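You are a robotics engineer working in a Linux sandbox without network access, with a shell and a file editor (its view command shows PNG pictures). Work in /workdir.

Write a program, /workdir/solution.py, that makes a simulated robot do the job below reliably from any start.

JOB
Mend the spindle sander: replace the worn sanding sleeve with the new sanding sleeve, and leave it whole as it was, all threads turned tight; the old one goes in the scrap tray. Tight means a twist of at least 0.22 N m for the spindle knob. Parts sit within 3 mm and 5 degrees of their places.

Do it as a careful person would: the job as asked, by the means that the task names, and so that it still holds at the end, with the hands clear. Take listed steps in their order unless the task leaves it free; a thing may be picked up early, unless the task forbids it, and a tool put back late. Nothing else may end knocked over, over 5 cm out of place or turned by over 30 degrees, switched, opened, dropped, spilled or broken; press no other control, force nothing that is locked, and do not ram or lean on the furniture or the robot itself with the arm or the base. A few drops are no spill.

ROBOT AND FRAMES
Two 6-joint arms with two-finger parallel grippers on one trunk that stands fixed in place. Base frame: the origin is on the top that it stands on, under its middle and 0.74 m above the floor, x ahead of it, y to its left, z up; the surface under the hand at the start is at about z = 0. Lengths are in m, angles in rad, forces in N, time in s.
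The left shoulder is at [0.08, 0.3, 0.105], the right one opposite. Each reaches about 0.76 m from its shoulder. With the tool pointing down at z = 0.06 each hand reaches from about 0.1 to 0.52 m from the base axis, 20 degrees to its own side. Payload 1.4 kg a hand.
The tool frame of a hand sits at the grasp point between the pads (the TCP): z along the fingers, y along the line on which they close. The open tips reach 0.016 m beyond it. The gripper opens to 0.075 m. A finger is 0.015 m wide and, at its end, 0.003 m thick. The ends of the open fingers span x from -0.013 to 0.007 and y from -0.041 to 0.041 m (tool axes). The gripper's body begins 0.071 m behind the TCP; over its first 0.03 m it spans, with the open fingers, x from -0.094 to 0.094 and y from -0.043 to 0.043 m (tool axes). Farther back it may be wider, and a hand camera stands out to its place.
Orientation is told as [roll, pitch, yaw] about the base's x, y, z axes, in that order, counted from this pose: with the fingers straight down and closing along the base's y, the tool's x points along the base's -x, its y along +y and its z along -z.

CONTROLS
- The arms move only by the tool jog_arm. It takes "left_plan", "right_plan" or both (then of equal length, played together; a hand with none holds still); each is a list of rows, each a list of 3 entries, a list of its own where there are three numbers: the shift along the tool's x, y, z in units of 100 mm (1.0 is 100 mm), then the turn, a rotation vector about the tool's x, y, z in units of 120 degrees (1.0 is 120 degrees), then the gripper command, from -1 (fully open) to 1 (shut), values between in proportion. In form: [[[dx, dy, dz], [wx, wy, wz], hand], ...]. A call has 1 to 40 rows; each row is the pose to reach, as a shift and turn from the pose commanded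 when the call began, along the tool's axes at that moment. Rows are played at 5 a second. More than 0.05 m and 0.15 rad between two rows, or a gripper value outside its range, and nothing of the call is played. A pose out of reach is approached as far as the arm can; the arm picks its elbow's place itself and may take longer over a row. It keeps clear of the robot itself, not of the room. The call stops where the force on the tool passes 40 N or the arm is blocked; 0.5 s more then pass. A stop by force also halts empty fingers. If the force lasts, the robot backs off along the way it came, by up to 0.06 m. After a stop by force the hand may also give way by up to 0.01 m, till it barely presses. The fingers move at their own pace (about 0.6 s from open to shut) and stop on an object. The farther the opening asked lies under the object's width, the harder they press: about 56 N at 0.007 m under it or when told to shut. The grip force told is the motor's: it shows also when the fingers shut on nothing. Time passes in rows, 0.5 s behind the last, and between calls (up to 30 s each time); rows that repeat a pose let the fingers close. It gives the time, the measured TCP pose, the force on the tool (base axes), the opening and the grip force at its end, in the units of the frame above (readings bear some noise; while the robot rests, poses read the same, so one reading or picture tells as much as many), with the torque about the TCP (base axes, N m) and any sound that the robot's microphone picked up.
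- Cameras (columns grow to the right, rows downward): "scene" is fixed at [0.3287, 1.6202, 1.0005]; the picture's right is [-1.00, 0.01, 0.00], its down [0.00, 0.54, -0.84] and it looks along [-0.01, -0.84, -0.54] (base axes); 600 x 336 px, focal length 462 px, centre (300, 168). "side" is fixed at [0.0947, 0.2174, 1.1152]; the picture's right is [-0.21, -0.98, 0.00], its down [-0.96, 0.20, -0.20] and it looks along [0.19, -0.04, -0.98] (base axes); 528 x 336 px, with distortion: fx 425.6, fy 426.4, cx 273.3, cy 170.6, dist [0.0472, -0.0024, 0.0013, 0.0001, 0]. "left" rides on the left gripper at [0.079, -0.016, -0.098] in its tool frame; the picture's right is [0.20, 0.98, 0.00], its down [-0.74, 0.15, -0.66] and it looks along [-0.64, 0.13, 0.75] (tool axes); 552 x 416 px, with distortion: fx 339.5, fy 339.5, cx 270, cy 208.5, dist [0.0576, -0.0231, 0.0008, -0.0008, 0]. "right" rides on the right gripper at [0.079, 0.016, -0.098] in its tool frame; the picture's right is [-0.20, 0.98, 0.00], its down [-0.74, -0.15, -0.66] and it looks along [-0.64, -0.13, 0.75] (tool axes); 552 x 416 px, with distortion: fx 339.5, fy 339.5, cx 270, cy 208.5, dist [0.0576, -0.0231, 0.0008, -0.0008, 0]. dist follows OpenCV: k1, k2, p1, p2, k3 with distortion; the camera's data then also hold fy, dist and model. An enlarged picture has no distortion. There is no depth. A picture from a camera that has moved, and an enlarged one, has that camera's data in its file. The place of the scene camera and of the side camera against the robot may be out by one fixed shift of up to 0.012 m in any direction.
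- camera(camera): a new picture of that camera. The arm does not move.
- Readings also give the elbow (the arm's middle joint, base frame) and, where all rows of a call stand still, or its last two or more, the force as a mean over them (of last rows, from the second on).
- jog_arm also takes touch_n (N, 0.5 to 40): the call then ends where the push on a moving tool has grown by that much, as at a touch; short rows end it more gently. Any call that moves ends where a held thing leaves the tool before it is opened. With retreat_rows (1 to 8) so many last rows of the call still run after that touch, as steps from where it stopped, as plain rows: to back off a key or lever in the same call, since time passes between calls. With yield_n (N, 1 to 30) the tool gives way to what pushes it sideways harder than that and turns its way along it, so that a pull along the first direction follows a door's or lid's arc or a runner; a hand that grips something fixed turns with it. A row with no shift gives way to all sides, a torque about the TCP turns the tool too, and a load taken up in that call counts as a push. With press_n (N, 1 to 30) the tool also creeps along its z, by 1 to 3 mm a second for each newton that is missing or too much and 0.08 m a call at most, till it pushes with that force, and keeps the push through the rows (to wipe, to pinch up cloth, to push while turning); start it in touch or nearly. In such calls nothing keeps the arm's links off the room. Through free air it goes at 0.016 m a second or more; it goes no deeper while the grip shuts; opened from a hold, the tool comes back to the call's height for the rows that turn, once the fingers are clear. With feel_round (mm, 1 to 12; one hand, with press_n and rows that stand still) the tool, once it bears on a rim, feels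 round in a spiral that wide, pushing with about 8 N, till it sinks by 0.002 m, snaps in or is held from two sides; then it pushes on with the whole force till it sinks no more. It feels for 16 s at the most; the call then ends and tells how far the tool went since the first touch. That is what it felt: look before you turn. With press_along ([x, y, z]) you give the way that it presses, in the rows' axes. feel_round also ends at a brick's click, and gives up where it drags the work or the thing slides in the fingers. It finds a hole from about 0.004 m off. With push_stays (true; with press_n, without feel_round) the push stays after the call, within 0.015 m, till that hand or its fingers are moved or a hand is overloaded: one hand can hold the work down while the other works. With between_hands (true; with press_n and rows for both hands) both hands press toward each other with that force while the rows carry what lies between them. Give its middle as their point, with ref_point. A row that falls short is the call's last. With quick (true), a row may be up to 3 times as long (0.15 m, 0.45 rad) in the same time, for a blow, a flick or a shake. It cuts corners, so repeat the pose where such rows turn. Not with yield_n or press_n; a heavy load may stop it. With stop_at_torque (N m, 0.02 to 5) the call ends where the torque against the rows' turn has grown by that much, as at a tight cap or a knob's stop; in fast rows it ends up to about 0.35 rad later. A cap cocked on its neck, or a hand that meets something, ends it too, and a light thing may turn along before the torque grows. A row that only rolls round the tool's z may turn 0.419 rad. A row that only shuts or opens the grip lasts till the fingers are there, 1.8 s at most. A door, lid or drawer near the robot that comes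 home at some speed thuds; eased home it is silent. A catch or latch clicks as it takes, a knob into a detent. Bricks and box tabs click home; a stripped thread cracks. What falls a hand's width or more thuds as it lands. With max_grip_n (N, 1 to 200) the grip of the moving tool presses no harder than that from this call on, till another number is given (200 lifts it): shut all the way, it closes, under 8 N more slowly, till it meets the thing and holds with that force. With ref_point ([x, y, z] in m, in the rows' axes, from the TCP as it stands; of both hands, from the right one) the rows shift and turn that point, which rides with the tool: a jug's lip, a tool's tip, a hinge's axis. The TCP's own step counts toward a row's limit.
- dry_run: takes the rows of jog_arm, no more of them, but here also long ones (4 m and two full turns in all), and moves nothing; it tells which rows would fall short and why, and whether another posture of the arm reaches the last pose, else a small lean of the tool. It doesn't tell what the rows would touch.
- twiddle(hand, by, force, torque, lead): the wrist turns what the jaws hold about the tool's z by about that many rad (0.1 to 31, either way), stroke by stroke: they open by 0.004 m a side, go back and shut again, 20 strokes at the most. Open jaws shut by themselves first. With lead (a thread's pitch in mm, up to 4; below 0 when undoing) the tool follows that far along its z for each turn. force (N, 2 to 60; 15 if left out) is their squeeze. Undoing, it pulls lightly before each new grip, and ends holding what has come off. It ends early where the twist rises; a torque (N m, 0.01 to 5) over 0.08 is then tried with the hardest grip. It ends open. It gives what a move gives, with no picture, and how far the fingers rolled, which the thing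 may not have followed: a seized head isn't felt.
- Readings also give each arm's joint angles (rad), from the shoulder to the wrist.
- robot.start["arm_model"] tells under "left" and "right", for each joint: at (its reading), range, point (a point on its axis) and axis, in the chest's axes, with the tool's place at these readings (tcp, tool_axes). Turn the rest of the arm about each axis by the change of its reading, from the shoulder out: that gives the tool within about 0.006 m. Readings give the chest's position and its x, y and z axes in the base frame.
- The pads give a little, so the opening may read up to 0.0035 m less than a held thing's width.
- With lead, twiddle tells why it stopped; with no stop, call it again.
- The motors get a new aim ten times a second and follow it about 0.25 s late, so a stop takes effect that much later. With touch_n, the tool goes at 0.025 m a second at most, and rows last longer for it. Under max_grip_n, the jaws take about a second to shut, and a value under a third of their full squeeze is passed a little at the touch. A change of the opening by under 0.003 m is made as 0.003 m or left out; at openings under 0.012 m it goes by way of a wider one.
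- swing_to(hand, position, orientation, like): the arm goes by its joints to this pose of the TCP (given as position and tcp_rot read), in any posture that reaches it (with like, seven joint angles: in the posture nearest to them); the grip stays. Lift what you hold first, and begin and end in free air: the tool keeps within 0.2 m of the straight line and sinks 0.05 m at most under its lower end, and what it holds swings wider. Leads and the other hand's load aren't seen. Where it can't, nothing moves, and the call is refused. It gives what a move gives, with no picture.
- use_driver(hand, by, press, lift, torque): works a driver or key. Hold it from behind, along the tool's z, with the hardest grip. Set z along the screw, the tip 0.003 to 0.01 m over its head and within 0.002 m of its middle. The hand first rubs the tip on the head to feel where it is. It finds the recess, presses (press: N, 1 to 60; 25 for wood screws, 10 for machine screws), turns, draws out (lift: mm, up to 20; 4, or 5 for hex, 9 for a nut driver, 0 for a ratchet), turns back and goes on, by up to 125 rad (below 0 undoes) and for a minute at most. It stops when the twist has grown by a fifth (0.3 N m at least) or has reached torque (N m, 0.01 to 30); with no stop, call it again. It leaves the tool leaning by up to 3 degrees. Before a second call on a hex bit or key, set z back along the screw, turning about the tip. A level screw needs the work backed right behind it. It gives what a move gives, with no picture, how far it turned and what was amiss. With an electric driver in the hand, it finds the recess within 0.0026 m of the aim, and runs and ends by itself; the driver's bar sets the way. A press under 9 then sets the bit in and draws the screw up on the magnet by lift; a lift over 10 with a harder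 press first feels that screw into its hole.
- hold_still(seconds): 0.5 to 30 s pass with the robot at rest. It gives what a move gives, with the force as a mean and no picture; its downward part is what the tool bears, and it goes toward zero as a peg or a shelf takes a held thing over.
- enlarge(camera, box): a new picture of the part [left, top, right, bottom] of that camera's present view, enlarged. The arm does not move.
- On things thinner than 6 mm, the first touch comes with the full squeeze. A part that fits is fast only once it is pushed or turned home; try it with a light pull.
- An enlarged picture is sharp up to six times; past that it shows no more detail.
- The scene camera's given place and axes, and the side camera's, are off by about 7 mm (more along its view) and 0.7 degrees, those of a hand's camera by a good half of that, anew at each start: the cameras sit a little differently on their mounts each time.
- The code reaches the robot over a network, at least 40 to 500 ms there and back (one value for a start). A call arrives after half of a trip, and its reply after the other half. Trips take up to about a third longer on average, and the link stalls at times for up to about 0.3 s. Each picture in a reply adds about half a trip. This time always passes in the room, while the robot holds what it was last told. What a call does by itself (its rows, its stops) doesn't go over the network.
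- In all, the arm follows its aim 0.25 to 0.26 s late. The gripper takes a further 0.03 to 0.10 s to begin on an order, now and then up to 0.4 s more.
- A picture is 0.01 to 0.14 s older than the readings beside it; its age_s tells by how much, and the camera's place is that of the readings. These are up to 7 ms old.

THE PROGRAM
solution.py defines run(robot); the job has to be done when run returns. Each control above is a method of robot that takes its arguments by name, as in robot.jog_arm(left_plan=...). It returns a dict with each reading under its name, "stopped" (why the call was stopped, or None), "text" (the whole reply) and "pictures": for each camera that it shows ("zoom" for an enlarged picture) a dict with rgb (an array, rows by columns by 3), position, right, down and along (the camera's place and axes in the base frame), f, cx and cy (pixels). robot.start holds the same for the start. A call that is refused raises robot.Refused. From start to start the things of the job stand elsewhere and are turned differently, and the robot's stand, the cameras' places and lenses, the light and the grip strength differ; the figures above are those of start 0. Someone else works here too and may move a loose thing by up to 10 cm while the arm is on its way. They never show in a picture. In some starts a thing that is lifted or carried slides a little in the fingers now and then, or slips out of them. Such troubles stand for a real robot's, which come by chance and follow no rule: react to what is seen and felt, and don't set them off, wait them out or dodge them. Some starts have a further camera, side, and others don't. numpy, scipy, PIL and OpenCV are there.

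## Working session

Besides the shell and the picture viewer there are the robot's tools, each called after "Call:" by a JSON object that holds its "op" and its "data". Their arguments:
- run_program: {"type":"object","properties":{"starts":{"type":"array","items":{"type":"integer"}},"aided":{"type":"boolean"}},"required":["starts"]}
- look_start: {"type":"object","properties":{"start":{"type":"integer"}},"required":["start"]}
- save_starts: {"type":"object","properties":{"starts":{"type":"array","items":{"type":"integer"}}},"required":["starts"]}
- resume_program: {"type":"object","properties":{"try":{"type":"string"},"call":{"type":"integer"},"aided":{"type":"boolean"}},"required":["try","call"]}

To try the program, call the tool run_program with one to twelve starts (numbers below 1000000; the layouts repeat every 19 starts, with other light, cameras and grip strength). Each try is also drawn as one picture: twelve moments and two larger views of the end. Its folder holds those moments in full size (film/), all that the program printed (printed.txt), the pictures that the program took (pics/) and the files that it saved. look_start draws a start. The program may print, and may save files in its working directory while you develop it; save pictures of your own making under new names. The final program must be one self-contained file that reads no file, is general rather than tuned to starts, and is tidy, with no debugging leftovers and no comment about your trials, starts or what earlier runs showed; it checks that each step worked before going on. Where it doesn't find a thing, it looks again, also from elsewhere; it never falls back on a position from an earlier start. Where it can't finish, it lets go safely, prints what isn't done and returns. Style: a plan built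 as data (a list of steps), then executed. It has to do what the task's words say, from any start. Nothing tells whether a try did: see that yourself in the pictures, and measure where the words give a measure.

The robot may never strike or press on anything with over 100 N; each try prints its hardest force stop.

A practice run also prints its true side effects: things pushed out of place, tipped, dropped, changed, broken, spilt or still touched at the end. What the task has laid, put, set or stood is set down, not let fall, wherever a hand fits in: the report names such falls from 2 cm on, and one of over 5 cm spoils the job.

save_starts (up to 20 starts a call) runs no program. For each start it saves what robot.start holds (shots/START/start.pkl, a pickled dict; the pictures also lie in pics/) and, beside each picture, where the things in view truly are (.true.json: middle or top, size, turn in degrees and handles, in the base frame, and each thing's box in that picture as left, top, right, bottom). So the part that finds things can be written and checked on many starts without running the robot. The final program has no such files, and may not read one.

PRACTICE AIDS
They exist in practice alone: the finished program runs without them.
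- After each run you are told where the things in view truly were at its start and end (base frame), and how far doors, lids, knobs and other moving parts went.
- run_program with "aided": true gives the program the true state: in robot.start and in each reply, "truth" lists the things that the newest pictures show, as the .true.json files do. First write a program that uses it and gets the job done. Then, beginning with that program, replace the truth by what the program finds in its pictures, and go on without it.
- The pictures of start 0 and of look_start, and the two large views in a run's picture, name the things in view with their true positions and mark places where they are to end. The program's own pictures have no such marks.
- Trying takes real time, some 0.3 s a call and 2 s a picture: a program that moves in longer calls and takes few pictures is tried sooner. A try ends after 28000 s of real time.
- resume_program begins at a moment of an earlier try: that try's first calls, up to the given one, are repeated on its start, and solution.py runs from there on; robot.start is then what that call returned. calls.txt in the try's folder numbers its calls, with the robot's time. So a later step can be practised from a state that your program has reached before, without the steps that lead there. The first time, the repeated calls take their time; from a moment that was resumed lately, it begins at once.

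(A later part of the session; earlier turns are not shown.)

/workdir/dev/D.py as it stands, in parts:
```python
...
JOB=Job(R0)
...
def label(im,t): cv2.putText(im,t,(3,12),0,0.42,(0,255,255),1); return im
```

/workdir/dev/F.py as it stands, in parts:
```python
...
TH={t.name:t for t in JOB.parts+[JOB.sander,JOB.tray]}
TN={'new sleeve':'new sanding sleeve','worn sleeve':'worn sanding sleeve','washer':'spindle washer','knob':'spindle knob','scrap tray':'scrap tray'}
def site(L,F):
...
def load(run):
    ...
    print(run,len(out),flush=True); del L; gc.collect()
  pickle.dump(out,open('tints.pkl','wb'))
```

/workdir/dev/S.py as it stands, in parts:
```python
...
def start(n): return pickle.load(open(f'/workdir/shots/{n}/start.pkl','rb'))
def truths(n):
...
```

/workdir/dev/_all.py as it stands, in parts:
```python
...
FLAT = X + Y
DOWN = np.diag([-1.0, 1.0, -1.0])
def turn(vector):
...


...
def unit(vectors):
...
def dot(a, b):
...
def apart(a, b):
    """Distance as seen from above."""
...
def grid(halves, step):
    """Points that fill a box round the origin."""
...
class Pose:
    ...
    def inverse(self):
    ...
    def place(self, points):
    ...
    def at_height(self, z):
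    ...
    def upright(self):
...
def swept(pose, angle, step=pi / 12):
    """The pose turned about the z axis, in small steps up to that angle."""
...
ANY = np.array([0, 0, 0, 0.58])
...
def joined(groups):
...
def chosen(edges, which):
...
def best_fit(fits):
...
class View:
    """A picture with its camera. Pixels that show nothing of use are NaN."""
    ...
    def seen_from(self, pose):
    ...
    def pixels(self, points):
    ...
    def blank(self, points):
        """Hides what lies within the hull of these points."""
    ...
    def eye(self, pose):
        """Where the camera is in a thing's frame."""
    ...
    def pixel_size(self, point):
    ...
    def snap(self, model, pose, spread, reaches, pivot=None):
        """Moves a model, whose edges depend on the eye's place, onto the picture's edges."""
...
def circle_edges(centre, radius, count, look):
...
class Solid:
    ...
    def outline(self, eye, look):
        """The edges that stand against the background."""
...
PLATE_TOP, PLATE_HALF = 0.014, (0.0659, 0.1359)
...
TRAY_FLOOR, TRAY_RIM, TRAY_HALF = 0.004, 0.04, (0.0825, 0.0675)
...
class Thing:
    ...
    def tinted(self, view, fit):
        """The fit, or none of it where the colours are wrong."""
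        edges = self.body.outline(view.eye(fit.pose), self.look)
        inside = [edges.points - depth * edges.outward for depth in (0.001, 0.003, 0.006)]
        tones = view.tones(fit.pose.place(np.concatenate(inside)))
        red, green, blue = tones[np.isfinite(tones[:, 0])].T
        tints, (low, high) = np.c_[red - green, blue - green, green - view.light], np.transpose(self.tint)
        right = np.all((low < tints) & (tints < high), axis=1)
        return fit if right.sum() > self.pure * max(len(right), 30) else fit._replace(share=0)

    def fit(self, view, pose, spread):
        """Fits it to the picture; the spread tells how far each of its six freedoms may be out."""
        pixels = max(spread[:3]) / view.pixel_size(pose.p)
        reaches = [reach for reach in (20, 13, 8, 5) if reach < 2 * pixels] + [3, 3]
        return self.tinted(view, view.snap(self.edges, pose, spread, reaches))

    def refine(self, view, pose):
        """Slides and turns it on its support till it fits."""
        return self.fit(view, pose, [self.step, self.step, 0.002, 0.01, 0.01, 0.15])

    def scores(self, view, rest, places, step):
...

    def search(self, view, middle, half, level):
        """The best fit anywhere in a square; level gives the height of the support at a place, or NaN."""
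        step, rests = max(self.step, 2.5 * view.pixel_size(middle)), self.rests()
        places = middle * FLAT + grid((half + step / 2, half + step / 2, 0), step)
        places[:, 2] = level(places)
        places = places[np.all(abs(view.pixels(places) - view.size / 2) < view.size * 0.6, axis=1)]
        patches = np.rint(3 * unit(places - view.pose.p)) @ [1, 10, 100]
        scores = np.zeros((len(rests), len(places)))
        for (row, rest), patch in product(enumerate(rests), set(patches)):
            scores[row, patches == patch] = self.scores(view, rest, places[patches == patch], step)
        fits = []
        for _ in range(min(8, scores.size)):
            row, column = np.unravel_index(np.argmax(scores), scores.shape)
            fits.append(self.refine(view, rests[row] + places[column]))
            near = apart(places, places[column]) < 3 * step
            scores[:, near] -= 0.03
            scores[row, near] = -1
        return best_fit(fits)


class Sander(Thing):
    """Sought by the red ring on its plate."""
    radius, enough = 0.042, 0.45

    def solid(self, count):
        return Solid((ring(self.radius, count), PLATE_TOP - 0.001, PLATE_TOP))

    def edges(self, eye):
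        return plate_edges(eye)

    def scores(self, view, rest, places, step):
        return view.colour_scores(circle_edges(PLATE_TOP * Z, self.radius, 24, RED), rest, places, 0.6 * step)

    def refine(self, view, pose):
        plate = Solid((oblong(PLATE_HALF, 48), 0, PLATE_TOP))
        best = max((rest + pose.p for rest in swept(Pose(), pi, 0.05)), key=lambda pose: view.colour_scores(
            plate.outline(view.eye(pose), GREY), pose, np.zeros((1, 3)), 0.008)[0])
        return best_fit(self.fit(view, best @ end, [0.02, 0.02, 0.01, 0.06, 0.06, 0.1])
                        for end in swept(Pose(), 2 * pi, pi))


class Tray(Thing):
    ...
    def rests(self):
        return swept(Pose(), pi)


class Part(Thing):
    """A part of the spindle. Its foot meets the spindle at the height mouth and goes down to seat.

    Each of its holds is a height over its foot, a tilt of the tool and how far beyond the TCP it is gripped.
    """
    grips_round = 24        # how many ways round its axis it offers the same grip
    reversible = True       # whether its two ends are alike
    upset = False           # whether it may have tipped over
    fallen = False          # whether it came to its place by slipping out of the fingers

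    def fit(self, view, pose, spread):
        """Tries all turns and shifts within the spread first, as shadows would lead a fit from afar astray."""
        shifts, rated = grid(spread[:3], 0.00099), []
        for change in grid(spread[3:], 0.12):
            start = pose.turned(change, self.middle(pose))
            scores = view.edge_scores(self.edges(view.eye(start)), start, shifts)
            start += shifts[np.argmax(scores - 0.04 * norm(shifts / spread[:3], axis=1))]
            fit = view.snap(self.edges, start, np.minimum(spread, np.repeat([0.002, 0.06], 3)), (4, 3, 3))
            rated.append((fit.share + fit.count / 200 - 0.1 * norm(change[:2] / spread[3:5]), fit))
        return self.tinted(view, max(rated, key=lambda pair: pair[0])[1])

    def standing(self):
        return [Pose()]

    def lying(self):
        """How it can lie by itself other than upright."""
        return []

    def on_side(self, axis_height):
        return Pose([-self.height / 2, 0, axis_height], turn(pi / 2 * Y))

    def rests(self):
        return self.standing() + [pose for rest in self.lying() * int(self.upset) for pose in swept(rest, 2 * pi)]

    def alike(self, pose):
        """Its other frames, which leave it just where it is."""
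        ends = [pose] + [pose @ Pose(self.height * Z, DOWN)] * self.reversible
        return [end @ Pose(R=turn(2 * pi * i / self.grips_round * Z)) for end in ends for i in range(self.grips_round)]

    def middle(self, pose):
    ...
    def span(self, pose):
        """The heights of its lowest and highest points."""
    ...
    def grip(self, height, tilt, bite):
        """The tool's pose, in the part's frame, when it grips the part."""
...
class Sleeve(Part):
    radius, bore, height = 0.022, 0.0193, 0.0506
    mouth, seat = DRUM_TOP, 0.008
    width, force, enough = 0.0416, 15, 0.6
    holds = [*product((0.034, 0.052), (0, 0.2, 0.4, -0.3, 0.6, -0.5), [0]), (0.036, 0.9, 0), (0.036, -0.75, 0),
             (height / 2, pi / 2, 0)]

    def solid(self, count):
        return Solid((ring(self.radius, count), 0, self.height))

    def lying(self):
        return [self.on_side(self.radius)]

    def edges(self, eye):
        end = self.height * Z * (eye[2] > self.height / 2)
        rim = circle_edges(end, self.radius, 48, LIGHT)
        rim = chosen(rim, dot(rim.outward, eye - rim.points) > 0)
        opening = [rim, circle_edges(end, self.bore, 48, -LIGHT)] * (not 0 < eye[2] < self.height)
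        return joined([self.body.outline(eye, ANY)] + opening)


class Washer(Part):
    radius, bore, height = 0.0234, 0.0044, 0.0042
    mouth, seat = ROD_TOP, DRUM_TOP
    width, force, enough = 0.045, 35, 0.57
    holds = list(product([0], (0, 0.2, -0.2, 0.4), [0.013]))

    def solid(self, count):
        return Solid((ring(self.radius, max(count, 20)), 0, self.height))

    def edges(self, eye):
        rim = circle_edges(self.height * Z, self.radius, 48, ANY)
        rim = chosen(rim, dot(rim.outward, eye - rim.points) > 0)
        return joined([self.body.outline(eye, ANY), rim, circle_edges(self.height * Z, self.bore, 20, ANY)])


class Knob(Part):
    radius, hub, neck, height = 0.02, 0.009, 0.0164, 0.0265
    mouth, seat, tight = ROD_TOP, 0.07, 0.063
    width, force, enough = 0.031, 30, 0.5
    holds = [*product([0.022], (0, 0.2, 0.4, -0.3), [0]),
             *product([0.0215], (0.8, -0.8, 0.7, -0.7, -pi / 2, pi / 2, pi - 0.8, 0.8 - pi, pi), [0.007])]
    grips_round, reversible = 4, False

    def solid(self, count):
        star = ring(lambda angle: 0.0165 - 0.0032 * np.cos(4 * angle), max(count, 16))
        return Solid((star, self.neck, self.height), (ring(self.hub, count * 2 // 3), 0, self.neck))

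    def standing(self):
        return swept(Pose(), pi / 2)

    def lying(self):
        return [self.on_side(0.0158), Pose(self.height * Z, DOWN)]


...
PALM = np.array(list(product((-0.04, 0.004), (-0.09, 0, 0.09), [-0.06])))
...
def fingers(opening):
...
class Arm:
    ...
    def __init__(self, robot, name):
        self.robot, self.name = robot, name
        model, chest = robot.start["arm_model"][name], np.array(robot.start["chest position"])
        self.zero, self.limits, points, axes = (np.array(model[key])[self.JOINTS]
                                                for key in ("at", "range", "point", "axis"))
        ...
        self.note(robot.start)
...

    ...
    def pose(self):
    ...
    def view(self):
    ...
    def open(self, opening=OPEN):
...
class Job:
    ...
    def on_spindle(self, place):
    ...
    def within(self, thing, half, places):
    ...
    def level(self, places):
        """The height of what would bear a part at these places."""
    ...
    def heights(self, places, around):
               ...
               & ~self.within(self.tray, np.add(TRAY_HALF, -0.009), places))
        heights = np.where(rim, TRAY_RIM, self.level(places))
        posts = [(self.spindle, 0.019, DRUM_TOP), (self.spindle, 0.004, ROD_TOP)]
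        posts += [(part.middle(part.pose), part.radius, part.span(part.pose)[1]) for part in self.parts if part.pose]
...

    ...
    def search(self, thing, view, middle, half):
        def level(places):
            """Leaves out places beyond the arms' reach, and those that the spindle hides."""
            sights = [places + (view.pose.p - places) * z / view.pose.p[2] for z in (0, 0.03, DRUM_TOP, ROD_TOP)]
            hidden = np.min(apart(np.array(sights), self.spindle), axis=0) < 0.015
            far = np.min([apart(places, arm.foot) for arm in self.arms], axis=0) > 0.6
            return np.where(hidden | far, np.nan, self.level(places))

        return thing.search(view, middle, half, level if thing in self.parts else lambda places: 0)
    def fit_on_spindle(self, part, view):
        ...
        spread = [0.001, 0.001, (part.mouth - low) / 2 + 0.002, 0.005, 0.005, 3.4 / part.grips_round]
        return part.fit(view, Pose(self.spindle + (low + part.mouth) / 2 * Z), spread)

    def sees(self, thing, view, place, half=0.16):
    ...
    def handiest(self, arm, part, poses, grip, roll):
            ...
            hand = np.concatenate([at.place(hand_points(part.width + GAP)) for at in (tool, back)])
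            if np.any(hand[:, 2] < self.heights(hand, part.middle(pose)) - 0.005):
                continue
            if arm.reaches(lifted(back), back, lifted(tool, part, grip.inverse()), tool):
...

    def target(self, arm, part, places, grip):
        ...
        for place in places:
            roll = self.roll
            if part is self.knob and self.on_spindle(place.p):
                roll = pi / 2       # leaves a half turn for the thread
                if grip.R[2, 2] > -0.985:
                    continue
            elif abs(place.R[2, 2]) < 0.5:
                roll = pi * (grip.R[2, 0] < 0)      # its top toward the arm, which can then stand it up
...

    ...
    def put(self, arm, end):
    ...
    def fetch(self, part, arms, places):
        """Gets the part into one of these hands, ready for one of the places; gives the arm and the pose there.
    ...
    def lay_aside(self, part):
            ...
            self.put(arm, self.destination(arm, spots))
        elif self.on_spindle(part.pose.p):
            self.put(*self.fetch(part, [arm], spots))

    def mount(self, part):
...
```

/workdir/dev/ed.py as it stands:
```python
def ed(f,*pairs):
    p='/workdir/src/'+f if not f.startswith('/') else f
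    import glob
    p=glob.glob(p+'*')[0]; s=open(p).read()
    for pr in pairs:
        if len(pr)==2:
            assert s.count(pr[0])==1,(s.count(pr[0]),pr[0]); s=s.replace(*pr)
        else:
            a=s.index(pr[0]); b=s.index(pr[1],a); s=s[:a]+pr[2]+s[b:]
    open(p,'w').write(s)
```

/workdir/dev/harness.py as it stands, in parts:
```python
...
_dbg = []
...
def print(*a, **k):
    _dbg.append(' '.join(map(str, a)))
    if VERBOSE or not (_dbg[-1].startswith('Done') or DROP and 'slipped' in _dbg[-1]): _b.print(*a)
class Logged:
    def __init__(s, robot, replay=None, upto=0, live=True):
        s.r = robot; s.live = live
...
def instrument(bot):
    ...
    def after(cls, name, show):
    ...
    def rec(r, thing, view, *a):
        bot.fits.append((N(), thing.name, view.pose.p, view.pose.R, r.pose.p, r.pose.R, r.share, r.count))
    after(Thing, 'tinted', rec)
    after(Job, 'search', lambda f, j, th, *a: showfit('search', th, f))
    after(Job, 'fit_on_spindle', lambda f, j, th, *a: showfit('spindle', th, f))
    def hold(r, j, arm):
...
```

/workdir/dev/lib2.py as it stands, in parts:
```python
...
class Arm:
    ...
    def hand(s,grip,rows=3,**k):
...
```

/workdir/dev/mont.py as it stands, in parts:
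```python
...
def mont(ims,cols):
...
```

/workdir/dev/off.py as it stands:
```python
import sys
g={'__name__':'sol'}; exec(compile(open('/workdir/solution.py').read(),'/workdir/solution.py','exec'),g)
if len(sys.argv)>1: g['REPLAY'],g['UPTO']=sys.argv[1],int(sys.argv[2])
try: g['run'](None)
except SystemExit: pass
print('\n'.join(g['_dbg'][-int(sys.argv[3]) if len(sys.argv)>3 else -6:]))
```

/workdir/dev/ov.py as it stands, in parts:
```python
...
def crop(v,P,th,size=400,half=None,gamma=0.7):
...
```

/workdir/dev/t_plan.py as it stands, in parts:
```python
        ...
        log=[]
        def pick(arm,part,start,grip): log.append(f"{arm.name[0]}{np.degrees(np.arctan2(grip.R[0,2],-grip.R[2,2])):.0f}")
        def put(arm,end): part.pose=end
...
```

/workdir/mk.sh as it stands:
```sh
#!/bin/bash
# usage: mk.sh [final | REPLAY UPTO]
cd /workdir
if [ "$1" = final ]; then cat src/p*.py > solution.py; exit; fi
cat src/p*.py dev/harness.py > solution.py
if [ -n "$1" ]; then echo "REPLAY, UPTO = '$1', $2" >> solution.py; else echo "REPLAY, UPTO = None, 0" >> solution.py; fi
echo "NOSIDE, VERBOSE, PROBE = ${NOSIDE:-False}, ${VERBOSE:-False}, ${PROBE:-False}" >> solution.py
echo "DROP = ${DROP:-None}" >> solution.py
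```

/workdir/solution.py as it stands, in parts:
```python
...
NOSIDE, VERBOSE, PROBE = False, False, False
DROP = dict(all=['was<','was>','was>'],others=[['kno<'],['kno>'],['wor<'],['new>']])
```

```bash
cd /workdir/dev && cp -r ../src src_v2 && cat > e_a.py <<'EOF'
from ed import ed
ed('p3',
('''        """The fit, or none of it where the colours are wrong."""''',
 '''        """The fit, or none of it where the colours are wrong. With a perfect outline, any brightness will do."""'''),
('''        right = np.all((low < tints) & (tints < high), axis=1)
''','''        right = np.all(((low < tints) & (tints < high))[:, :2 if fit.share > 0.8 else 3], axis=1)
'''),
('''        return self.tinted(view, view.snap(self.edges, pose, spread, reaches))
''','''        return view.snap(self.edges, pose, spread, reaches)
'''),
('''        """Slides and turns it on its support till it fits."""
        return self.fit(view, pose, [self.step, self.step, 0.002, 0.01, 0.01, 0.15])
''','''        """Slides and turns it on its support till it fits; what lies aslant may also lean more or less."""
        rise, lean = (0.002, 0.01) if abs(pose.R[2, 2]) > 0.99 else (0.004, 0.13)
        return self.tinted(view, self.fit(view, pose, [self.step, self.step, rise, lean, lean, 0.15]))
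'''),
('''        return best_fit(self.fit(view, best @ end, [0.02, 0.02, 0.01, 0.06, 0.06, 0.1])
''','''        return best_fit(self.tinted(view, self.fit(view, best @ end, [0.02, 0.02, 0.01, 0.06, 0.06, 0.1]))
'''),
('''        return self.tinted(view, max(rated, key=lambda pair: pair[0])[1])
''','''        return max(rated, key=lambda pair: pair[0])[1]
'''),
('''    def lying(self):
        """How it can lie by itself other than upright."""''','''    def alike(self, pose):''',
'''    def lying(self):
        """How it can lie other than upright."""
        poses = [Pose(R=turn(tilt * Y)) for tilt in self.tilts]
        return [pose + -(self.middle(pose) * FLAT + self.span(pose)[0] * Z) for pose in poses]

    def rests(self):
        return self.standing() + [pose for rest in self.lying() * int(self.upset) for pose in swept(rest, 2 * pi)]

'''),
('''    Each of its holds is a height over its foot, a tilt of the tool and how far beyond the TCP it is gripped.
''','''    Each of its holds is a height over its foot, a tilt of the tool and how far beyond the TCP it is gripped.
    Its tilts are those at which it may come to lie.
'''),
('''             (height / 2, pi / 2, 0)]
''','''             (height / 2, pi / 2, 0)]
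    tilts = [pi / 2]
'''),
('''    def lying(self):
        return [self.on_side(self.radius)]

''',''),
('''    holds = list(product([0], (0, 0.2, -0.2, 0.4), [0.013]))
''','''    holds = [*product([0], (0, 0.2, -0.2, 0.4), [0.013]), *product([0.002], (-0.4, 0.7, -0.7, -1.0, 1.0), [0.013])]
    tilts = [0.25, 0.55, 0.85, 1.15, 1.42]
'''),
('''    grips_round, reversible = 4, False
''','''    tilts = [pi / 2, 1.12, pi]
    grips_round, reversible = 4, False
'''),
('''
    def lying(self):
        return [self.on_side(0.0158), Pose(self.height * Z, DOWN)]
''',''),
)
ed('p5',
('''        heights = np.where(rim, TRAY_RIM, self.level(places))
''','''        plate = self.within(self.sander, np.add(PLATE_HALF, 0.005), places)
        heights = np.select([rim, plate], [TRAY_RIM, PLATE_TOP], self.level(places))
'''),
('''            """Leaves out places beyond the arms' reach, and those that the spindle hides."""''',
 '''            """Leaves out places under the arms or beyond their reach, and those that the spindle hides."""'''),
('''            far = np.min([apart(places, arm.foot) for arm in self.arms], axis=0) > 0.6
            return np.where(hidden | far, np.nan, self.level(places))
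''','''            reach = np.min([apart(places, arm.foot) for arm in self.arms], axis=0)
            return np.where(hidden | (reach < 0.075) | (reach > 0.6), np.nan, self.level(places))
'''),
('''        return part.fit(view, Pose(self.spindle + (low + part.mouth) / 2 * Z), spread)
''','''        return part.tinted(view, part.fit(view, Pose(self.spindle + (low + part.mouth) / 2 * Z), spread))
'''),
('''            if np.any(hand[:, 2] < self.heights(hand, part.middle(pose)) - 0.005):
''','''            sunk = max(self.level(part.middle(pose)[None])[0] - part.span(pose)[0], 0)
            if np.any(hand[:, 2] + sunk < self.heights(hand, part.middle(pose)) - 0.005):
'''),
('''        elif self.on_spindle(part.pose.p):
            self.put(*self.fetch(part, [arm], spots))
''','''        elif apart(part.middle(part.pose), self.spindle) < 0.075:
            self.put(*self.fetch(part, [arm], spots))
'''),
)
ed('/workdir/dev/harness.py',
('''    after(Thing, 'tinted', rec)
''','''    after(Thing, 'tinted', rec)
    after(Part, 'fit', lambda r, th, view, *a: norm(view.pose.p) < 0.14 and rec(r, th, view))
'''))
EOF
python3 e_a.py && cat > t_x.py <<'EOF'
from F import *
for p in JOB.parts:
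    for r in p.lying(): print(p.name,r.p,p.middle(r),p.span(r))
O=pickle.load(open('tints.pkl','rb'))
for name in ('new sleeve','worn sleeve','washer','knob'):
    th=TH[name]; best={}
    for o in O:
        if o['name']==name and not o['held'] and o['err']<0.005 and o['share']>th.enough:
            k=(o['run'],o['n'])
            if k not in best or o['share']>best[k]['share']: best[k]=o
    print(name,sorted((o['count'],o['run'][4:],o['n']) for o in best.values())[:6])
# distance of the new sleeve from the feet
for n in range(19):
    T=truths(n); s=start(n); c=np.array(T['new sanding sleeve']['centre'])
    print(n,c[:2],[round(apart(c,np.array(s['arm_model'][a]['point'][0])),3) for a in('left','right')],end='; ')
EOF
python3 t_x.py
```

```text
new sleeve [-0.0253  0.      0.022 ] [0.    0.    0.022] (np.float64(0.0), np.float64(0.04400000000000001))
worn sleeve [-0.0253  0.      0.022 ] [0.    0.    0.022] (np.float64(0.0), np.float64(0.04400000000000001))
washer [-0.0005  0.      0.0058] [0.     0.     0.0078] (np.float64(0.0), np.float64(0.01564793746429638))
washer [-0.0011  0.      0.0122] [0.    0.    0.014] (np.float64(0.0), np.float64(0.028042365306604776))
washer [-0.0016  0.      0.0176] [0.    0.    0.019] (np.float64(0.0), np.float64(0.037931852173282626))
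washer [-0.0019  0.      0.0214] [0.     0.     0.0222] (np.float64(0.0), np.float64(0.044432999655905844))
washer [-0.0021  0.      0.0231] [0.     0.     0.0234] (np.float64(0.0), np.float64(0.046899849475089565))
knob [-0.0132  0.      0.0157] [0.     0.     0.0157] (np.float64(0.0), np.float64(0.031350119616996686))
knob [-0.0119  0.      0.0081] [0.     0.     0.0139] (np.float64(0.0), np.float64(0.03375561707069394))
knob [-0.      0.      0.0265] [0.     0.     0.0133] (np.float64(0.0), np.float64(0.026500000000000003))
new sleeve [(72, 'start23', 331), (79, 'start23', 334), (93, 'start23', 354), (94, 'start23', 344), (95, 'start7', 257), (105, 'start7', 284)]
worn sleeve [(91, 'start8', 251), (107, 'start8', 254), (110, 'start15', 209), (110, 'start21', 216), (114, 'start2', 216), (115, 'start7', 207)]
washer [(29, 'start17', 403), (39, 'start17', 179), (40, 'start17', 397), (41, 'start17', 374), (45, 'start17', 377), (49, 'start8', 179)]
knob [(23, 'start26', 160), (25, 'start11', 345), (27, 'start19', 168), (28, 'start31', 424), (32, 'start31', 175), (35, 'start19', 448)]
0 [ 0.196 -0.067] [np.float64(0.391), np.float64(0.27)]; 1 [ 0.363 -0.229] [np.float64(0.61), np.float64(0.311)]; 2 [ 0.147 -0.217] [np.float64(0.524), np.float64(0.12)]; 3 [ 0.465 -0.195] [np.float64(0.64), np.float64(0.418)]; 4 [ 0.295 -0.033] [np.float64(0.408), np.float64(0.356)]; 5 [ 0.083 -0.132] [np.float64(0.433), np.float64(0.17)]; 6 [ 0.283 -0.355] [np.float64(0.692), np.float64(0.23)]; 7 [ 0.25  -0.136] [np.float64(0.476), np.float64(0.251)]; 8 [ 0.231 -0.229] [np.float64(0.556), np.float64(0.185)]; 9 [ 0.251 -0.268] [np.float64(0.599), np.float64(0.194)]; 10 [ 0.385 -0.227] [np.float64(0.619), np.float64(0.333)]; 11 [ 0.178 -0.059] [np.float64(0.378), np.float64(0.268)]; 12 [ 0.43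  -0.135] [np.float64(0.571), np.float64(0.405)]; 13 [ 0.437 -0.152] [np.float64(0.589), np.float64(0.405)]; 14 [ 0.461 -0.058] [np.float64(0.538), np.float64(0.468)]; 15 [ 0.19  -0.228] [np.float64(0.544), np.float64(0.149)]; 16 [ 0.429 -0.136] [np.float64(0.571), np.float64(0.404)]; 17 [ 0.134 -0.09 ] [np.float64(0.397), np.float64(0.223)]; 18 [ 0.13 -0.16] [np.float64(0.465), np.float64(0.157)]; 
```

```bash
cd /workdir/dev && cat > t_up.py <<'EOF'
from F import *
from ov import crop
import time
want=eval(sys.argv[1]); ims=[]; cur=None
for run,ns,name in want:
  L,F=load(run); S,W=site(L,F); JOB.sander.pose=S; JOB.tray.pose=None; th=TH[name]; th.upset=True
  for n in ns:
    f=[f for f in F if f[0]==n and f[1]==name][0]; v=View(list(L[n][2]['pictures'].values())[0]).seen_from(Pose(f[2],f[3]))
    arm=[a for a in JOB.arms if a.name==L[n][1]['camera']][0]; tool=v.pose@arm.mount.inverse(); op=L[n][2].get(arm.name+'_gripper_width') or [e[2][arm.name+'_gripper_width'] for e in L[:n] if arm.name+'_gripper_width' in e[2]][-1]
    for o in (*fingers(op),PALM): v.blank(tool.place(o))
    t=[t for t in L[n][2].get('truth',[]) if t['name']==TN[name] and 'centre' in t]
    if not t: print(run,n,'not in view'); continue
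    m=W.place(np.array(t[0]['centre'])); t0=time.time()
    r=JOB.search(th,v,m+0.03*X,float(sys.argv[2]))
    print(run,n,f'{r.share:.2f} n {r.count} err',((th.middle(r.pose)-m)*1e3).round(1),'tilt',round(np.degrees(np.arccos(abs(r.pose.R[2,2])))),t[0]['tilt'],f'{time.time()-t0:.0f}s',flush=True)
    ims.append(label(crop(v,r.pose,th,300),f"{run[9:]} {n} {r.share:.2f}"))
cv2.imwrite('v.png',mont(ims,6))
EOF
export OPENBLAS_NUM_THREADS=1; python3 t_up.py "[('031_start26',[189,192,213,216,222],'washer'),('031_start17',[331,334,374,377,381,384,397,403],'washer'),('031_start21',[436,439,452,460,479],'knob')]" 0.16
```

```text
031_start26 189 0.97 n 90 err [-50.2 -66.8 -13.3] tilt 84 81 9s
031_start26 192 0.98 n 89 err [-54.1  83.3 -14.2] tilt 82 81 7s
031_start26 213 0.98 n 70 err [ -53.1 -119.   -11.6] tilt 68 81 7s
031_start26 216 0.95 n 80 err [-55.6 -41.2 -14.7] tilt 60 81 10s
031_start26 222 0.98 n 76 err [-53.2 -29.3 -15.8] tilt 69 81 10s
031_start17 331 0.97 n 70 err [169.1 158.9   8.2] tilt 27 0 8s
031_start17 334 0.99 n 53 err [175.4 -36.1   9. ] tilt 38 0 8s
031_start17 374 0.98 n 72 err [178.  100.9   2.1] tilt 33 10 10s
031_start17 377 0.98 n 47 err [165.  -44.7  13.7] tilt 38 10 9s
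031_start17 381 0.98 n 71 err [174.   -3.4   5.2] tilt 33 10 10s
031_start17 384 0.95 n 62 err [180.1 -26.2   8.3] tilt 39 10 8s
031_start17 397 0.95 n 66 err [185.6  47.6   5.1] tilt 33 10 10s
031_start17 403 0.95 n 78 err [-1.4  0.8  0.8] tilt 10 10 10s
031_start21 436 0.49 n 12 err [157.3  48.   -3.8] tilt 0 64 7s
031_start21 439 0.83 n 55 err [-1.1 -1.3  0.5] tilt 61 64 7s
031_start21 452 0.89 n 52 err [-1.3 -0.2  1. ] tilt 59 64 7s
031_start21 460 0.53 n 33 err [-8.  -2.9  3.2] tilt 87 64 8s
031_start21 479 0.85 n 55 err [ 0.1 -1.1  2. ] tilt 88 90 8s
```

View /workdir/dev/v.png

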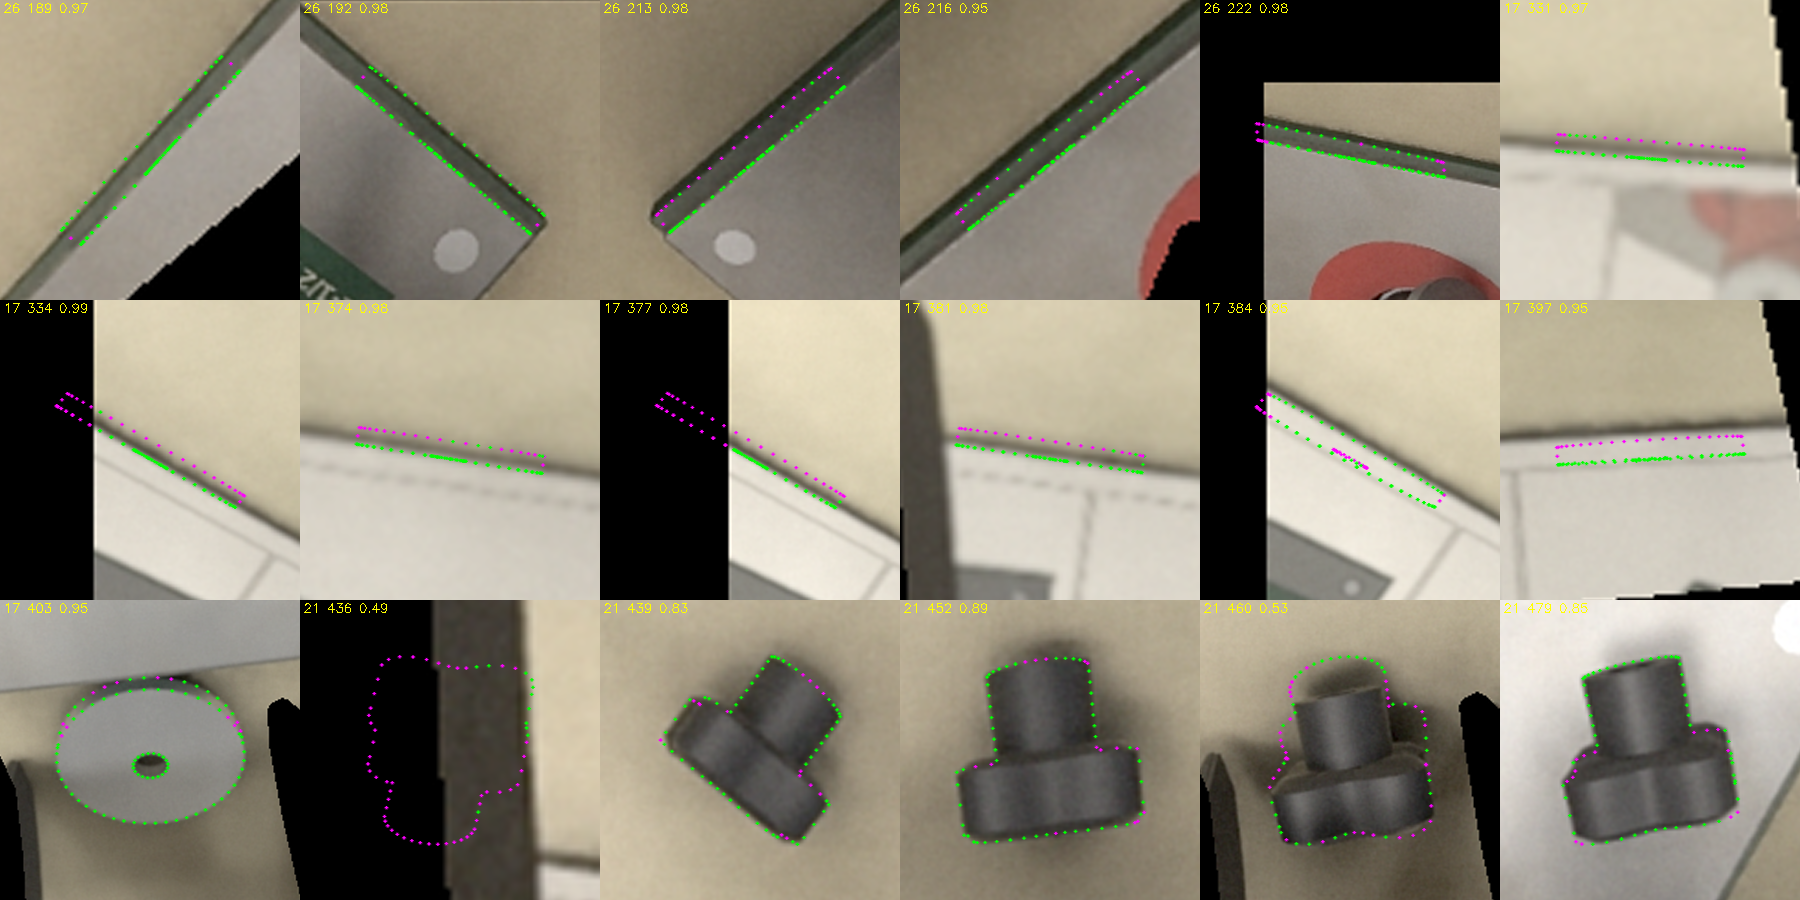

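```bash
cd /workdir/dev && cat > e_b.py <<'EOF'
from ed import ed
ed('p3',
('''    def rests(self):
        """The ways it can lie on a level top, with its middle over the origin."""
        return [Pose()]
''','''    def rests(self):
        """The ways it can lie on a level top, with its middle over the origin, each in all its turns."""
        return [[Pose()]]
'''),
('''    def search(self, view, middle, half, level):''','''class Sander(Thing):''',
'''    def candidates(self, view, rests, places, step):
        """Its likeliest poses, the best first."""
        patches = np.rint(3 * unit(places - view.pose.p)) @ [1, 10, 100]
        scores = np.zeros((len(rests), len(places)))
        for (row, rest), patch in product(enumerate(rests), set(patches)):
            scores[row, patches == patch] = self.scores(view, rest, places[patches == patch], step)
        while np.any(scores > 0):
            row, column = np.unravel_index(np.argmax(scores), scores.shape)
            yield rests[row] + places[column]
            near = apart(places, places[column]) < 3 * step
            scores[:, near] -= 0.03
            scores[row, near] = -1

    def search(self, view, middle, half, level):
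        """The best fit anywhere in a square; level gives the height of the support at a place, or NaN."""
        step = max(self.step, 2.5 * view.pixel_size(middle))
        places = middle * FLAT + grid((half + step / 2, half + step / 2, 0), step)
        places[:, 2] = level(places)
        places = places[np.all(abs(view.pixels(places) - view.size / 2) < view.size * 0.6, axis=1)]
        return best_fit(self.refine(view, pose) for i, rests in enumerate(self.rests())
                        for pose in islice(self.candidates(view, rests, places, step), 4 if i else 8))


'''),
('''        return swept(Pose(), pi)
''','''        return [swept(Pose(), pi)]
'''),
('''    def standing(self):
        return [Pose()]

''',''),
('''        return self.standing() + [pose for rest in self.lying() * int(self.upset) for pose in swept(rest, 2 * pi)]
''','''        standing = swept(Pose(), 2 * pi / self.grips_round)
        return [standing] + [swept(rest, 2 * pi) for rest in self.lying() if self.upset]
'''),
('''
    def standing(self):
        return swept(Pose(), pi / 2)
''',''),
('''        rim = circle_edges(self.height * Z, self.radius, 48, ANY)
        rim = chosen(rim, dot(rim.outward, eye - rim.points) > 0)
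        return joined([self.body.outline(eye, ANY), rim, circle_edges(self.height * Z, self.bore, 20, ANY)])
''','''        face = self.height * Z * (eye[2] > 0)
        rim = circle_edges(face, self.radius, 48, ANY)
        rim = chosen(rim, dot(rim.outward, eye - rim.points) > 0)
        return joined([self.body.outline(eye, ANY), rim, circle_edges(face, self.bore, 20, ANY)])

    def scores(self, view, rest, places, step):
        """Not where it would be seen edge on, as it then looks like any straight line."""
        return super().scores(view, rest, places, step) * (abs(unit(view.pose.p - places) @ rest.R[:, 2]) > 0.5)
'''),
)
EOF
python3 e_b.py; export OPENBLAS_NUM_THREADS=1; python3 t_up.py "[('031_start26',[189,192,213,216,222],'washer'),('031_start17',[331,334,374,377,381,384,397,403],'washer'),('031_start21',[436,439,452,460,479],'knob')]" 0.16
```

```text
031_start26 189 0.88 n 63 err [ 0.1  0.3 -0.5] tilt 81 81 14s
031_start26 192 0.45 n 34 err [ 65.   15.  -20.4] tilt 0 81 12s
031_start26 213 0.39 n 20 err [43.2 24.  -4.8] tilt 29 81 12s
031_start26 216 0.36 n 30 err [-30.8  53.5  -2.3] tilt 84 81 13s
031_start26 222 0.45 n 35 err [-16.5  43.5 -10.5] tilt 34 81 13s
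031_start17 331 0.76 n 43 err [-2.  -1.9  3.2] tilt 8 0 13s
031_start17 334 0.91 n 71 err [-1.  -2.1  3.4] tilt 1 0 13s
031_start17 374 0.87 n 73 err [-1.1  0.9  0.9] tilt 9 10 14s
031_start17 377 0.87 n 77 err [ 0.5  0.6 -1.3] tilt 9 10 14s
031_start17 381 0.83 n 76 err [-1.7 -0.4  1.8] tilt 10 10 15s
031_start17 384 0.85 n 75 err [-0.2 -0.2  0.2] tilt 10 10 14s
031_start17 397 0.84 n 70 err [-0.8  1.4  1.2] tilt 10 10 15s
031_start17 403 0.95 n 78 err [-1.4  0.8  0.8] tilt 10 10 15s
031_start21 436 0.49 n 12 err [157.3  48.   -3.8] tilt 0 64 8s
031_start21 439 0.83 n 55 err [-1.1 -1.3  0.5] tilt 61 64 8s
031_start21 452 0.89 n 52 err [-1.3 -0.2  1. ] tilt 59 64 8s
031_start21 460 0.80 n 42 err [-1.8 -1.2  1.1] tilt 61 64 10s
031_start21 479 0.85 n 56 err [ 0.1 -1.1  1.6] tilt 88 90 9s
```

View /workdir/dev/v.png

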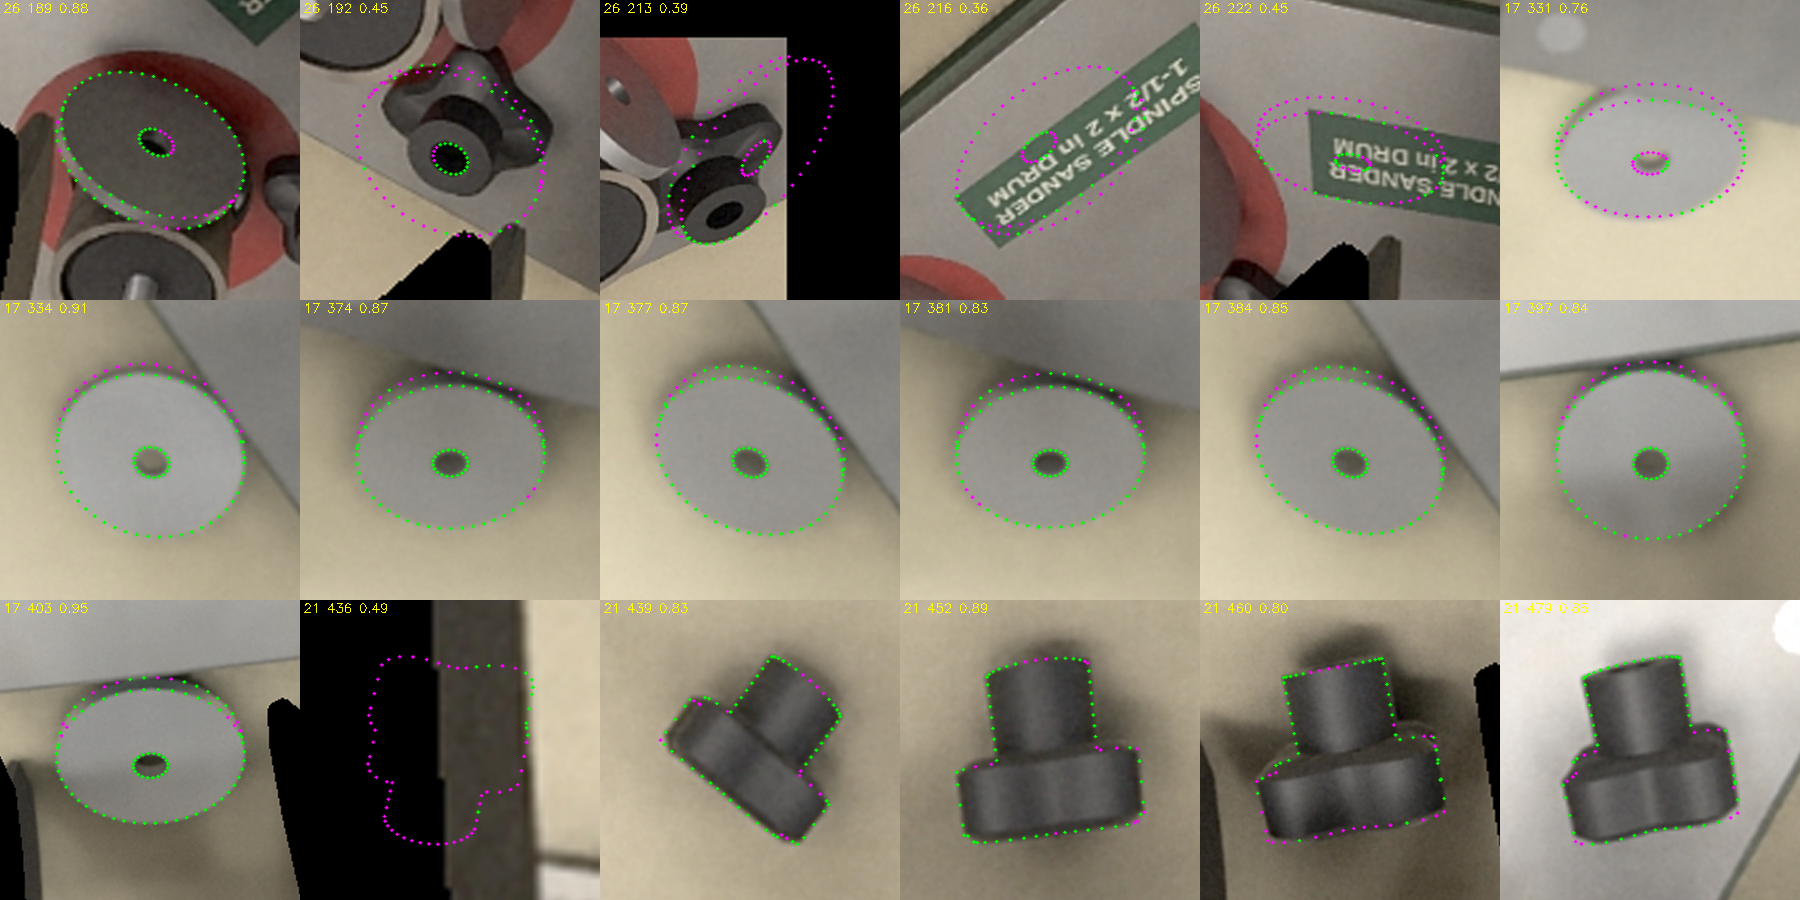

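```bash
cd /workdir/dev && cat > e_c.py <<'EOF'
from ed import ed
ed('p3',
('''        """Slides and turns it on its support till it fits; what lies aslant may also lean more or less."""
        rise, lean = (0.002, 0.01) if abs(pose.R[2, 2]) > 0.99 else (0.004, 0.13)
        return self.tinted(view, self.fit(view, pose, [self.step, self.step, rise, lean, lean, 0.15]))
''','''        """Slides and turns it on its support till it fits. What lies aslant is freer, so its fit counts less."""
        rise, lean, weight = (0.002, 0.01, 1) if abs(pose.R[2, 2]) > 0.99 else (0.004, 0.13, 0.9)
        fit = self.tinted(view, self.fit(view, pose, [self.step, self.step, rise, lean, lean, 0.15]))
        return fit._replace(share=weight * fit.share)
'''),
('(-0.4, 0.7, -0.7, -1.0, 1.0)','(-0.4, -0.7, 0.7, -1.0, 1.0)'),
('''    reversible = True       # whether its two ends are alike
''','''    reversible = True       # whether its two ends are alike
    steepest = pi / 2       # the greatest tilt of the tool with which it is put on the spindle
'''),
('''    tilts = [0.25, 0.55, 0.85, 1.15, 1.42]
''','''    tilts, steepest = [0.25, 0.55, 0.85, 1.15, 1.42], 0.6
'''),
('''    tilts = [pi / 2, 1.12, pi]
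''','''    tilts, steepest = [pi / 2, 1.12, pi], 0.17
'''),
('''    steepest = pi / 2       #''','''    steepest = pi           #'''),
)
ed('p5',
('''            roll = self.roll
            if part is self.knob and self.on_spindle(place.p):
                roll = pi / 2       # leaves a half turn for the thread
                if grip.R[2, 2] > -0.985:
                    continue
''','''            if self.on_spindle(place.p) and -grip.R[2, 2] < np.cos(part.steepest):
                continue
            roll = self.roll
            if part is self.knob and self.on_spindle(place.p):
                roll = pi / 2       # leaves a half turn for the thread
'''))
EOF
python3 e_c.py; cat > t_lean.py <<'EOF'
from D import *
import time
class Mock:
    Refused=RuntimeError; start=start(1)
    def dry_run(s,**k): return {'text':''}
j=Job(Mock()); j.park=lambda but=None:None
j.sander.pose=Pose([0.27,-0.035,0],turn(0*Z)); j.tray.pose=Pose([0.4,0.26,0]); part=j.washer
for tilt in (1.42,1.0):
    out=[]; t0=time.time()
    for yaw in np.arange(0,2*pi,pi/6):
        for p in j.parts: p.pose=None
        j.worn.pose=j.sander.pose.at_height(0.008)
        part.tilts,keep=[tilt],part.tilts; rest=part.lying()[0]; part.tilts=keep
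        part.pose=Pose(j.spindle+0.014*Z,turn(yaw*Z))@(rest+(0.024+0.0234*np.cos(tilt))*X)
        log=[]
        def pick(arm,part,start,grip): log.append(f"{arm.name[0]}{np.degrees(np.arctan2(grip.R[0,2],-grip.R[2,2])):.0f}")
        def put(arm,end): part.pose=Pose(part.middle(end)).at_height(0.014); log.append(f'({np.degrees(np.arccos(end.R[2,2])):.0f})')
        j.pick,j.put=pick,put
        try: j.fetch(part,[j.worker],[Pose(j.spindle+part.seat*Z)]); out.append('>'.join(log))
        except Trouble: out.append('>'.join(log)+'FAIL')
    print(tilt,' '.join(out),f'{time.time()-t0:.0f}s',flush=True)
EOF
export OPENBLAS_NUM_THREADS=1; python3 t_lean.py
```

```text
1.42 r-40>(0)>r0 r-40>(0)>r0 l-23>(0)>r0 l-23>(0)>r0 l-23>(0)>r0 r-40>(0)>r0 r-23 r-23>(0)>r0 r-23>(0)>r0 r-23 r-40>(0)>r0 l-40>(0)>r0 5s
1.0 r57>(14)>r0 l-40>(0)>r0 l0>(0)>r0 l0>(0)>r0 l0>(0)>r0 r23 r0 r0 r0 r0 r11 r-40>(0)>r0 3s
```

```bash
cd /workdir && grep -v sight runs/031_start26/debug.txt | sed -n '/comes off True/,/DROP was/p' | cut -c1-170; python3 - <<'EOF'
import pickle
L=pickle.load(open('/workdir/runs/031_start26/log.pkl','rb'))
for i in range(150,190): print(i,L[i][0],L[i][2].get('left_gripper_width'),L[i][2].get('stopped'),end=' | ')
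EOF
grep -n "" runs/031_start26/calls.txt | sed -n '183,190p' | cut -c1-150
```

```text
   [149] comes off True
Done: unscrew the knob
   [153] hold [ 1.1 -0.  22.1] knob share 0.72 n 27 at [235.5 280.4  85.3] tilt 0.3 err [-1.2 -0.1 -0.4] yaw -151.0 truetilt 0 z [0.085, 0.113]
      STOP 155 stopped in row 2 (left hand): the held thing left the tool; the commanded pose is now the measured one
lay the knob aside: the knob slipped out of the fingers
   [160] spindle knob share 0.00 n 0 at [271.1 183.3  68. ] tilt 0.0 err [-29.2 -34.7  53.3] yaw 108.0 truetilt 180 z [0.014, 0.042]
   [160] search knob share 0.00 n 17 at [296.6 215.7  12.7] tilt 0.0 err [-3.7 -2.3 -2. ] yaw 108.0 truetilt 180 z [0.014, 0.042]
   [163] spindle knob share 0.00 n 15 at [271.1 182.4  75.9] tilt 0.0 err [-29.2 -35.6  61.1] yaw 108.0 truetilt 180 z [0.014, 0.042]
   [163] search knob share 0.91 n 57 at [299.6 219.5  43.9] tilt 0.1 err [-0.8  1.4  2.6] yaw 108.0 truetilt 180 z [0.014, 0.042]
   [166] spindle knob share 0.00 n 18 at [271.1 183.3  69.2] tilt 0.0 err [-29.2 -34.8  54.4] yaw 108.0 truetilt 180 z [0.014, 0.042]
   [166] search knob share 0.87 n 52 at [299.3 218.3  43.3] tilt 0.1 err [-1.   0.2  2. ] yaw 108.0 truetilt 180 z [0.014, 0.042]
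Done: lay the knob aside
   [168] plan washer left grip [ 0.  0. 13.] tilt 0 from [271.1 183.3  59. ] roll 0.04 to [235.7 282.5  14. ] roll -0.08
   [172] spindle washer share 0.75 n 63 at [270.9 183.4  58.6] tilt 0.1 err [-0.2  0.1 -0.3] yaw -90.0 truetilt 0 z [0.059, 0.063]
   [172] search washer share 0.00 n 26 at [261.4 199.9  12.7] tilt 0.0 err [ -9.8  16.6 -46.2] yaw -90.0 truetilt 0 z [0.059, 0.063]
   [177] lower left 0.4 lag [-0.2 -0.   2. ] miss [-0.2 -0.5 -0.4]
   [178] spindle washer share 0.74 n 62 at [270.9 183.5  58.7] tilt 0.0 err [-0.3  0.1 -0.2] yaw -90.0 truetilt 0 z [0.059, 0.063]
   [180] closed left on washer 0.0459
      DROP was< 3
150 jog_arm 0.0309 None | 151 dry_run None None | 152 jog_arm 0.0309 None | 153 camera None None | 154 jog_arm 0.0309 None | 155 jog_arm 0.016 stopped in row 2 (left hand): the held thing left the tool; the commanded pose is now the measured one | 156 jog_arm 0.0 None | 157 jog_arm 0.0751 None | 158 dry_run None None | 159 jog_arm 0.0751 None | 160 camera None None | 161 dry_run None None | 162 jog_arm 0.0751 None | 163 camera None None | 164 dry_run None None | 165 jog_arm 0.0751 None | 166 camera None None | 167 dry_run None None | 168 dry_run None None | 169 jog_arm 0.0751 None | 170 jog_arm 0.0711 None | 171 jog_arm 0.0711 None | 172 camera None None | 173 jog_arm 0.0711 None | 174 jog_arm 0.0711 None | 175 jog_arm 0.0711 None | 176 jog_arm 0.0711 None | 177 jog_arm 0.0711 None | 178 camera None None | 179 jog_arm 0.0711 None | 180 jog_arm 0.0459 None | 181 jog_arm 0.0459 None | 182 jog_arm 0.0459 None | 183 jog_arm 0.0 None | 184 jog_arm 0.0 None | 185 jog_arm 0.0 None | 186 jog_arm 0.0748 None | 187 dry_run None None | 188 jog_arm 0.0748 None | 189 camera None None | 183:183 341.9 s jog_arm
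184:184 342.9 s jog_arm
185:185 343.9 s jog_arm
186:186 345.5 s jog_arm
187:187 345.6 s dry_run
188:188 347.6 s jog_arm
189:189 347.6 s camera
190:190 348.3 s dry_run
```

```bash
cd /workdir && cat > dev/e_d.py <<'EOF'
from ed import ed
ed('/workdir/dev/harness.py',
('''    if VERBOSE or not (_dbg[-1].startswith('Done') or DROP and 'slipped' in _dbg[-1]): _b.print(*a)
''','''    if VERBOSE or not (_dbg[-1].startswith('Done') or DROP and 'slipped' in _dbg[-1]): _b.print(*a)
    if STOP and _dbg[-1] == 'Done: ' + STOP: raise KeyError('stopped early')
'''))
EOF
cd dev && python3 e_d.py && cd .. && echo 'echo "STOP = \"${STOP}\"" >> solution.py' >> mk.sh && STOP="lay the washer aside" ./mk.sh 031_start26 155 && export OPENBLAS_NUM_THREADS=1 && time python3 dev/off.py 031_start26 166 14
```

```text
lay the knob aside: the knob slipped out of the fingers
calls 167 pictures 36 cpu 40
   [153] sight left n 178 [ 0.3 -0.9  0.6] [ 0.05  0.25 -0.23]
   [153] hold [ 1.1 -0.  22.1] knob share 0.72 n 27 at [235.5 280.4  85.3] tilt 0.3 err [-1.2 -0.1 -0.4] yaw -151.0 truetilt 0 z [0.085, 0.113]
      STOP 155 stopped in row 2 (left hand): the held thing left the tool; the commanded pose is now the measured one
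lay the knob aside: the knob slipped out of the fingers
   [160] sight left n 105 [0.7 0.3 0.2] [-0.1  -0.14 -0.07]
   [160] spindle knob share 0.00 n 0 at [271.1 183.3  68. ] tilt 0.0 err [-29.2 -34.7  53.3] yaw 108.0 truetilt 180 z [0.014, 0.042]
   [160] search knob share 0.00 n 17 at [296.6 215.7  12.7] tilt 0.0 err [-3.7 -2.3 -2. ] yaw 108.0 truetilt 180 z [0.014, 0.042]
   [163] sight left n 241 [-0.4 -0.3 -0.2] [0.18 0.27 0.34]
   [163] spindle knob share 0.00 n 15 at [271.1 182.4  75.9] tilt 0.0 err [-29.2 -35.6  61.1] yaw 108.0 truetilt 180 z [0.014, 0.042]
   [163] search knob share 0.91 n 57 at [299.6 219.5  43.9] tilt 0.1 err [-0.8  1.4  2.6] yaw 108.0 truetilt 180 z [0.014, 0.042]
   [166] sight left n 102 [0.4 0.7 0.1] [-0.11 -0.01 -0.23]
   [166] spindle knob share 0.00 n 18 at [271.1 183.3  69.2] tilt 0.0 err [-29.2 -34.8  54.4] yaw 108.0 truetilt 180 z [0.014, 0.042]
   [166] search knob share 0.86 n 50 at [300.  218.2  42.2] tilt 0.2 err [-0.3  0.1  1. ] yaw 108.0 truetilt 180 z [0.014, 0.042]
calls 167 pictures 36 cpu 40
real	0m42.061s
user	0m40.025s
sys	0m0.516s
```

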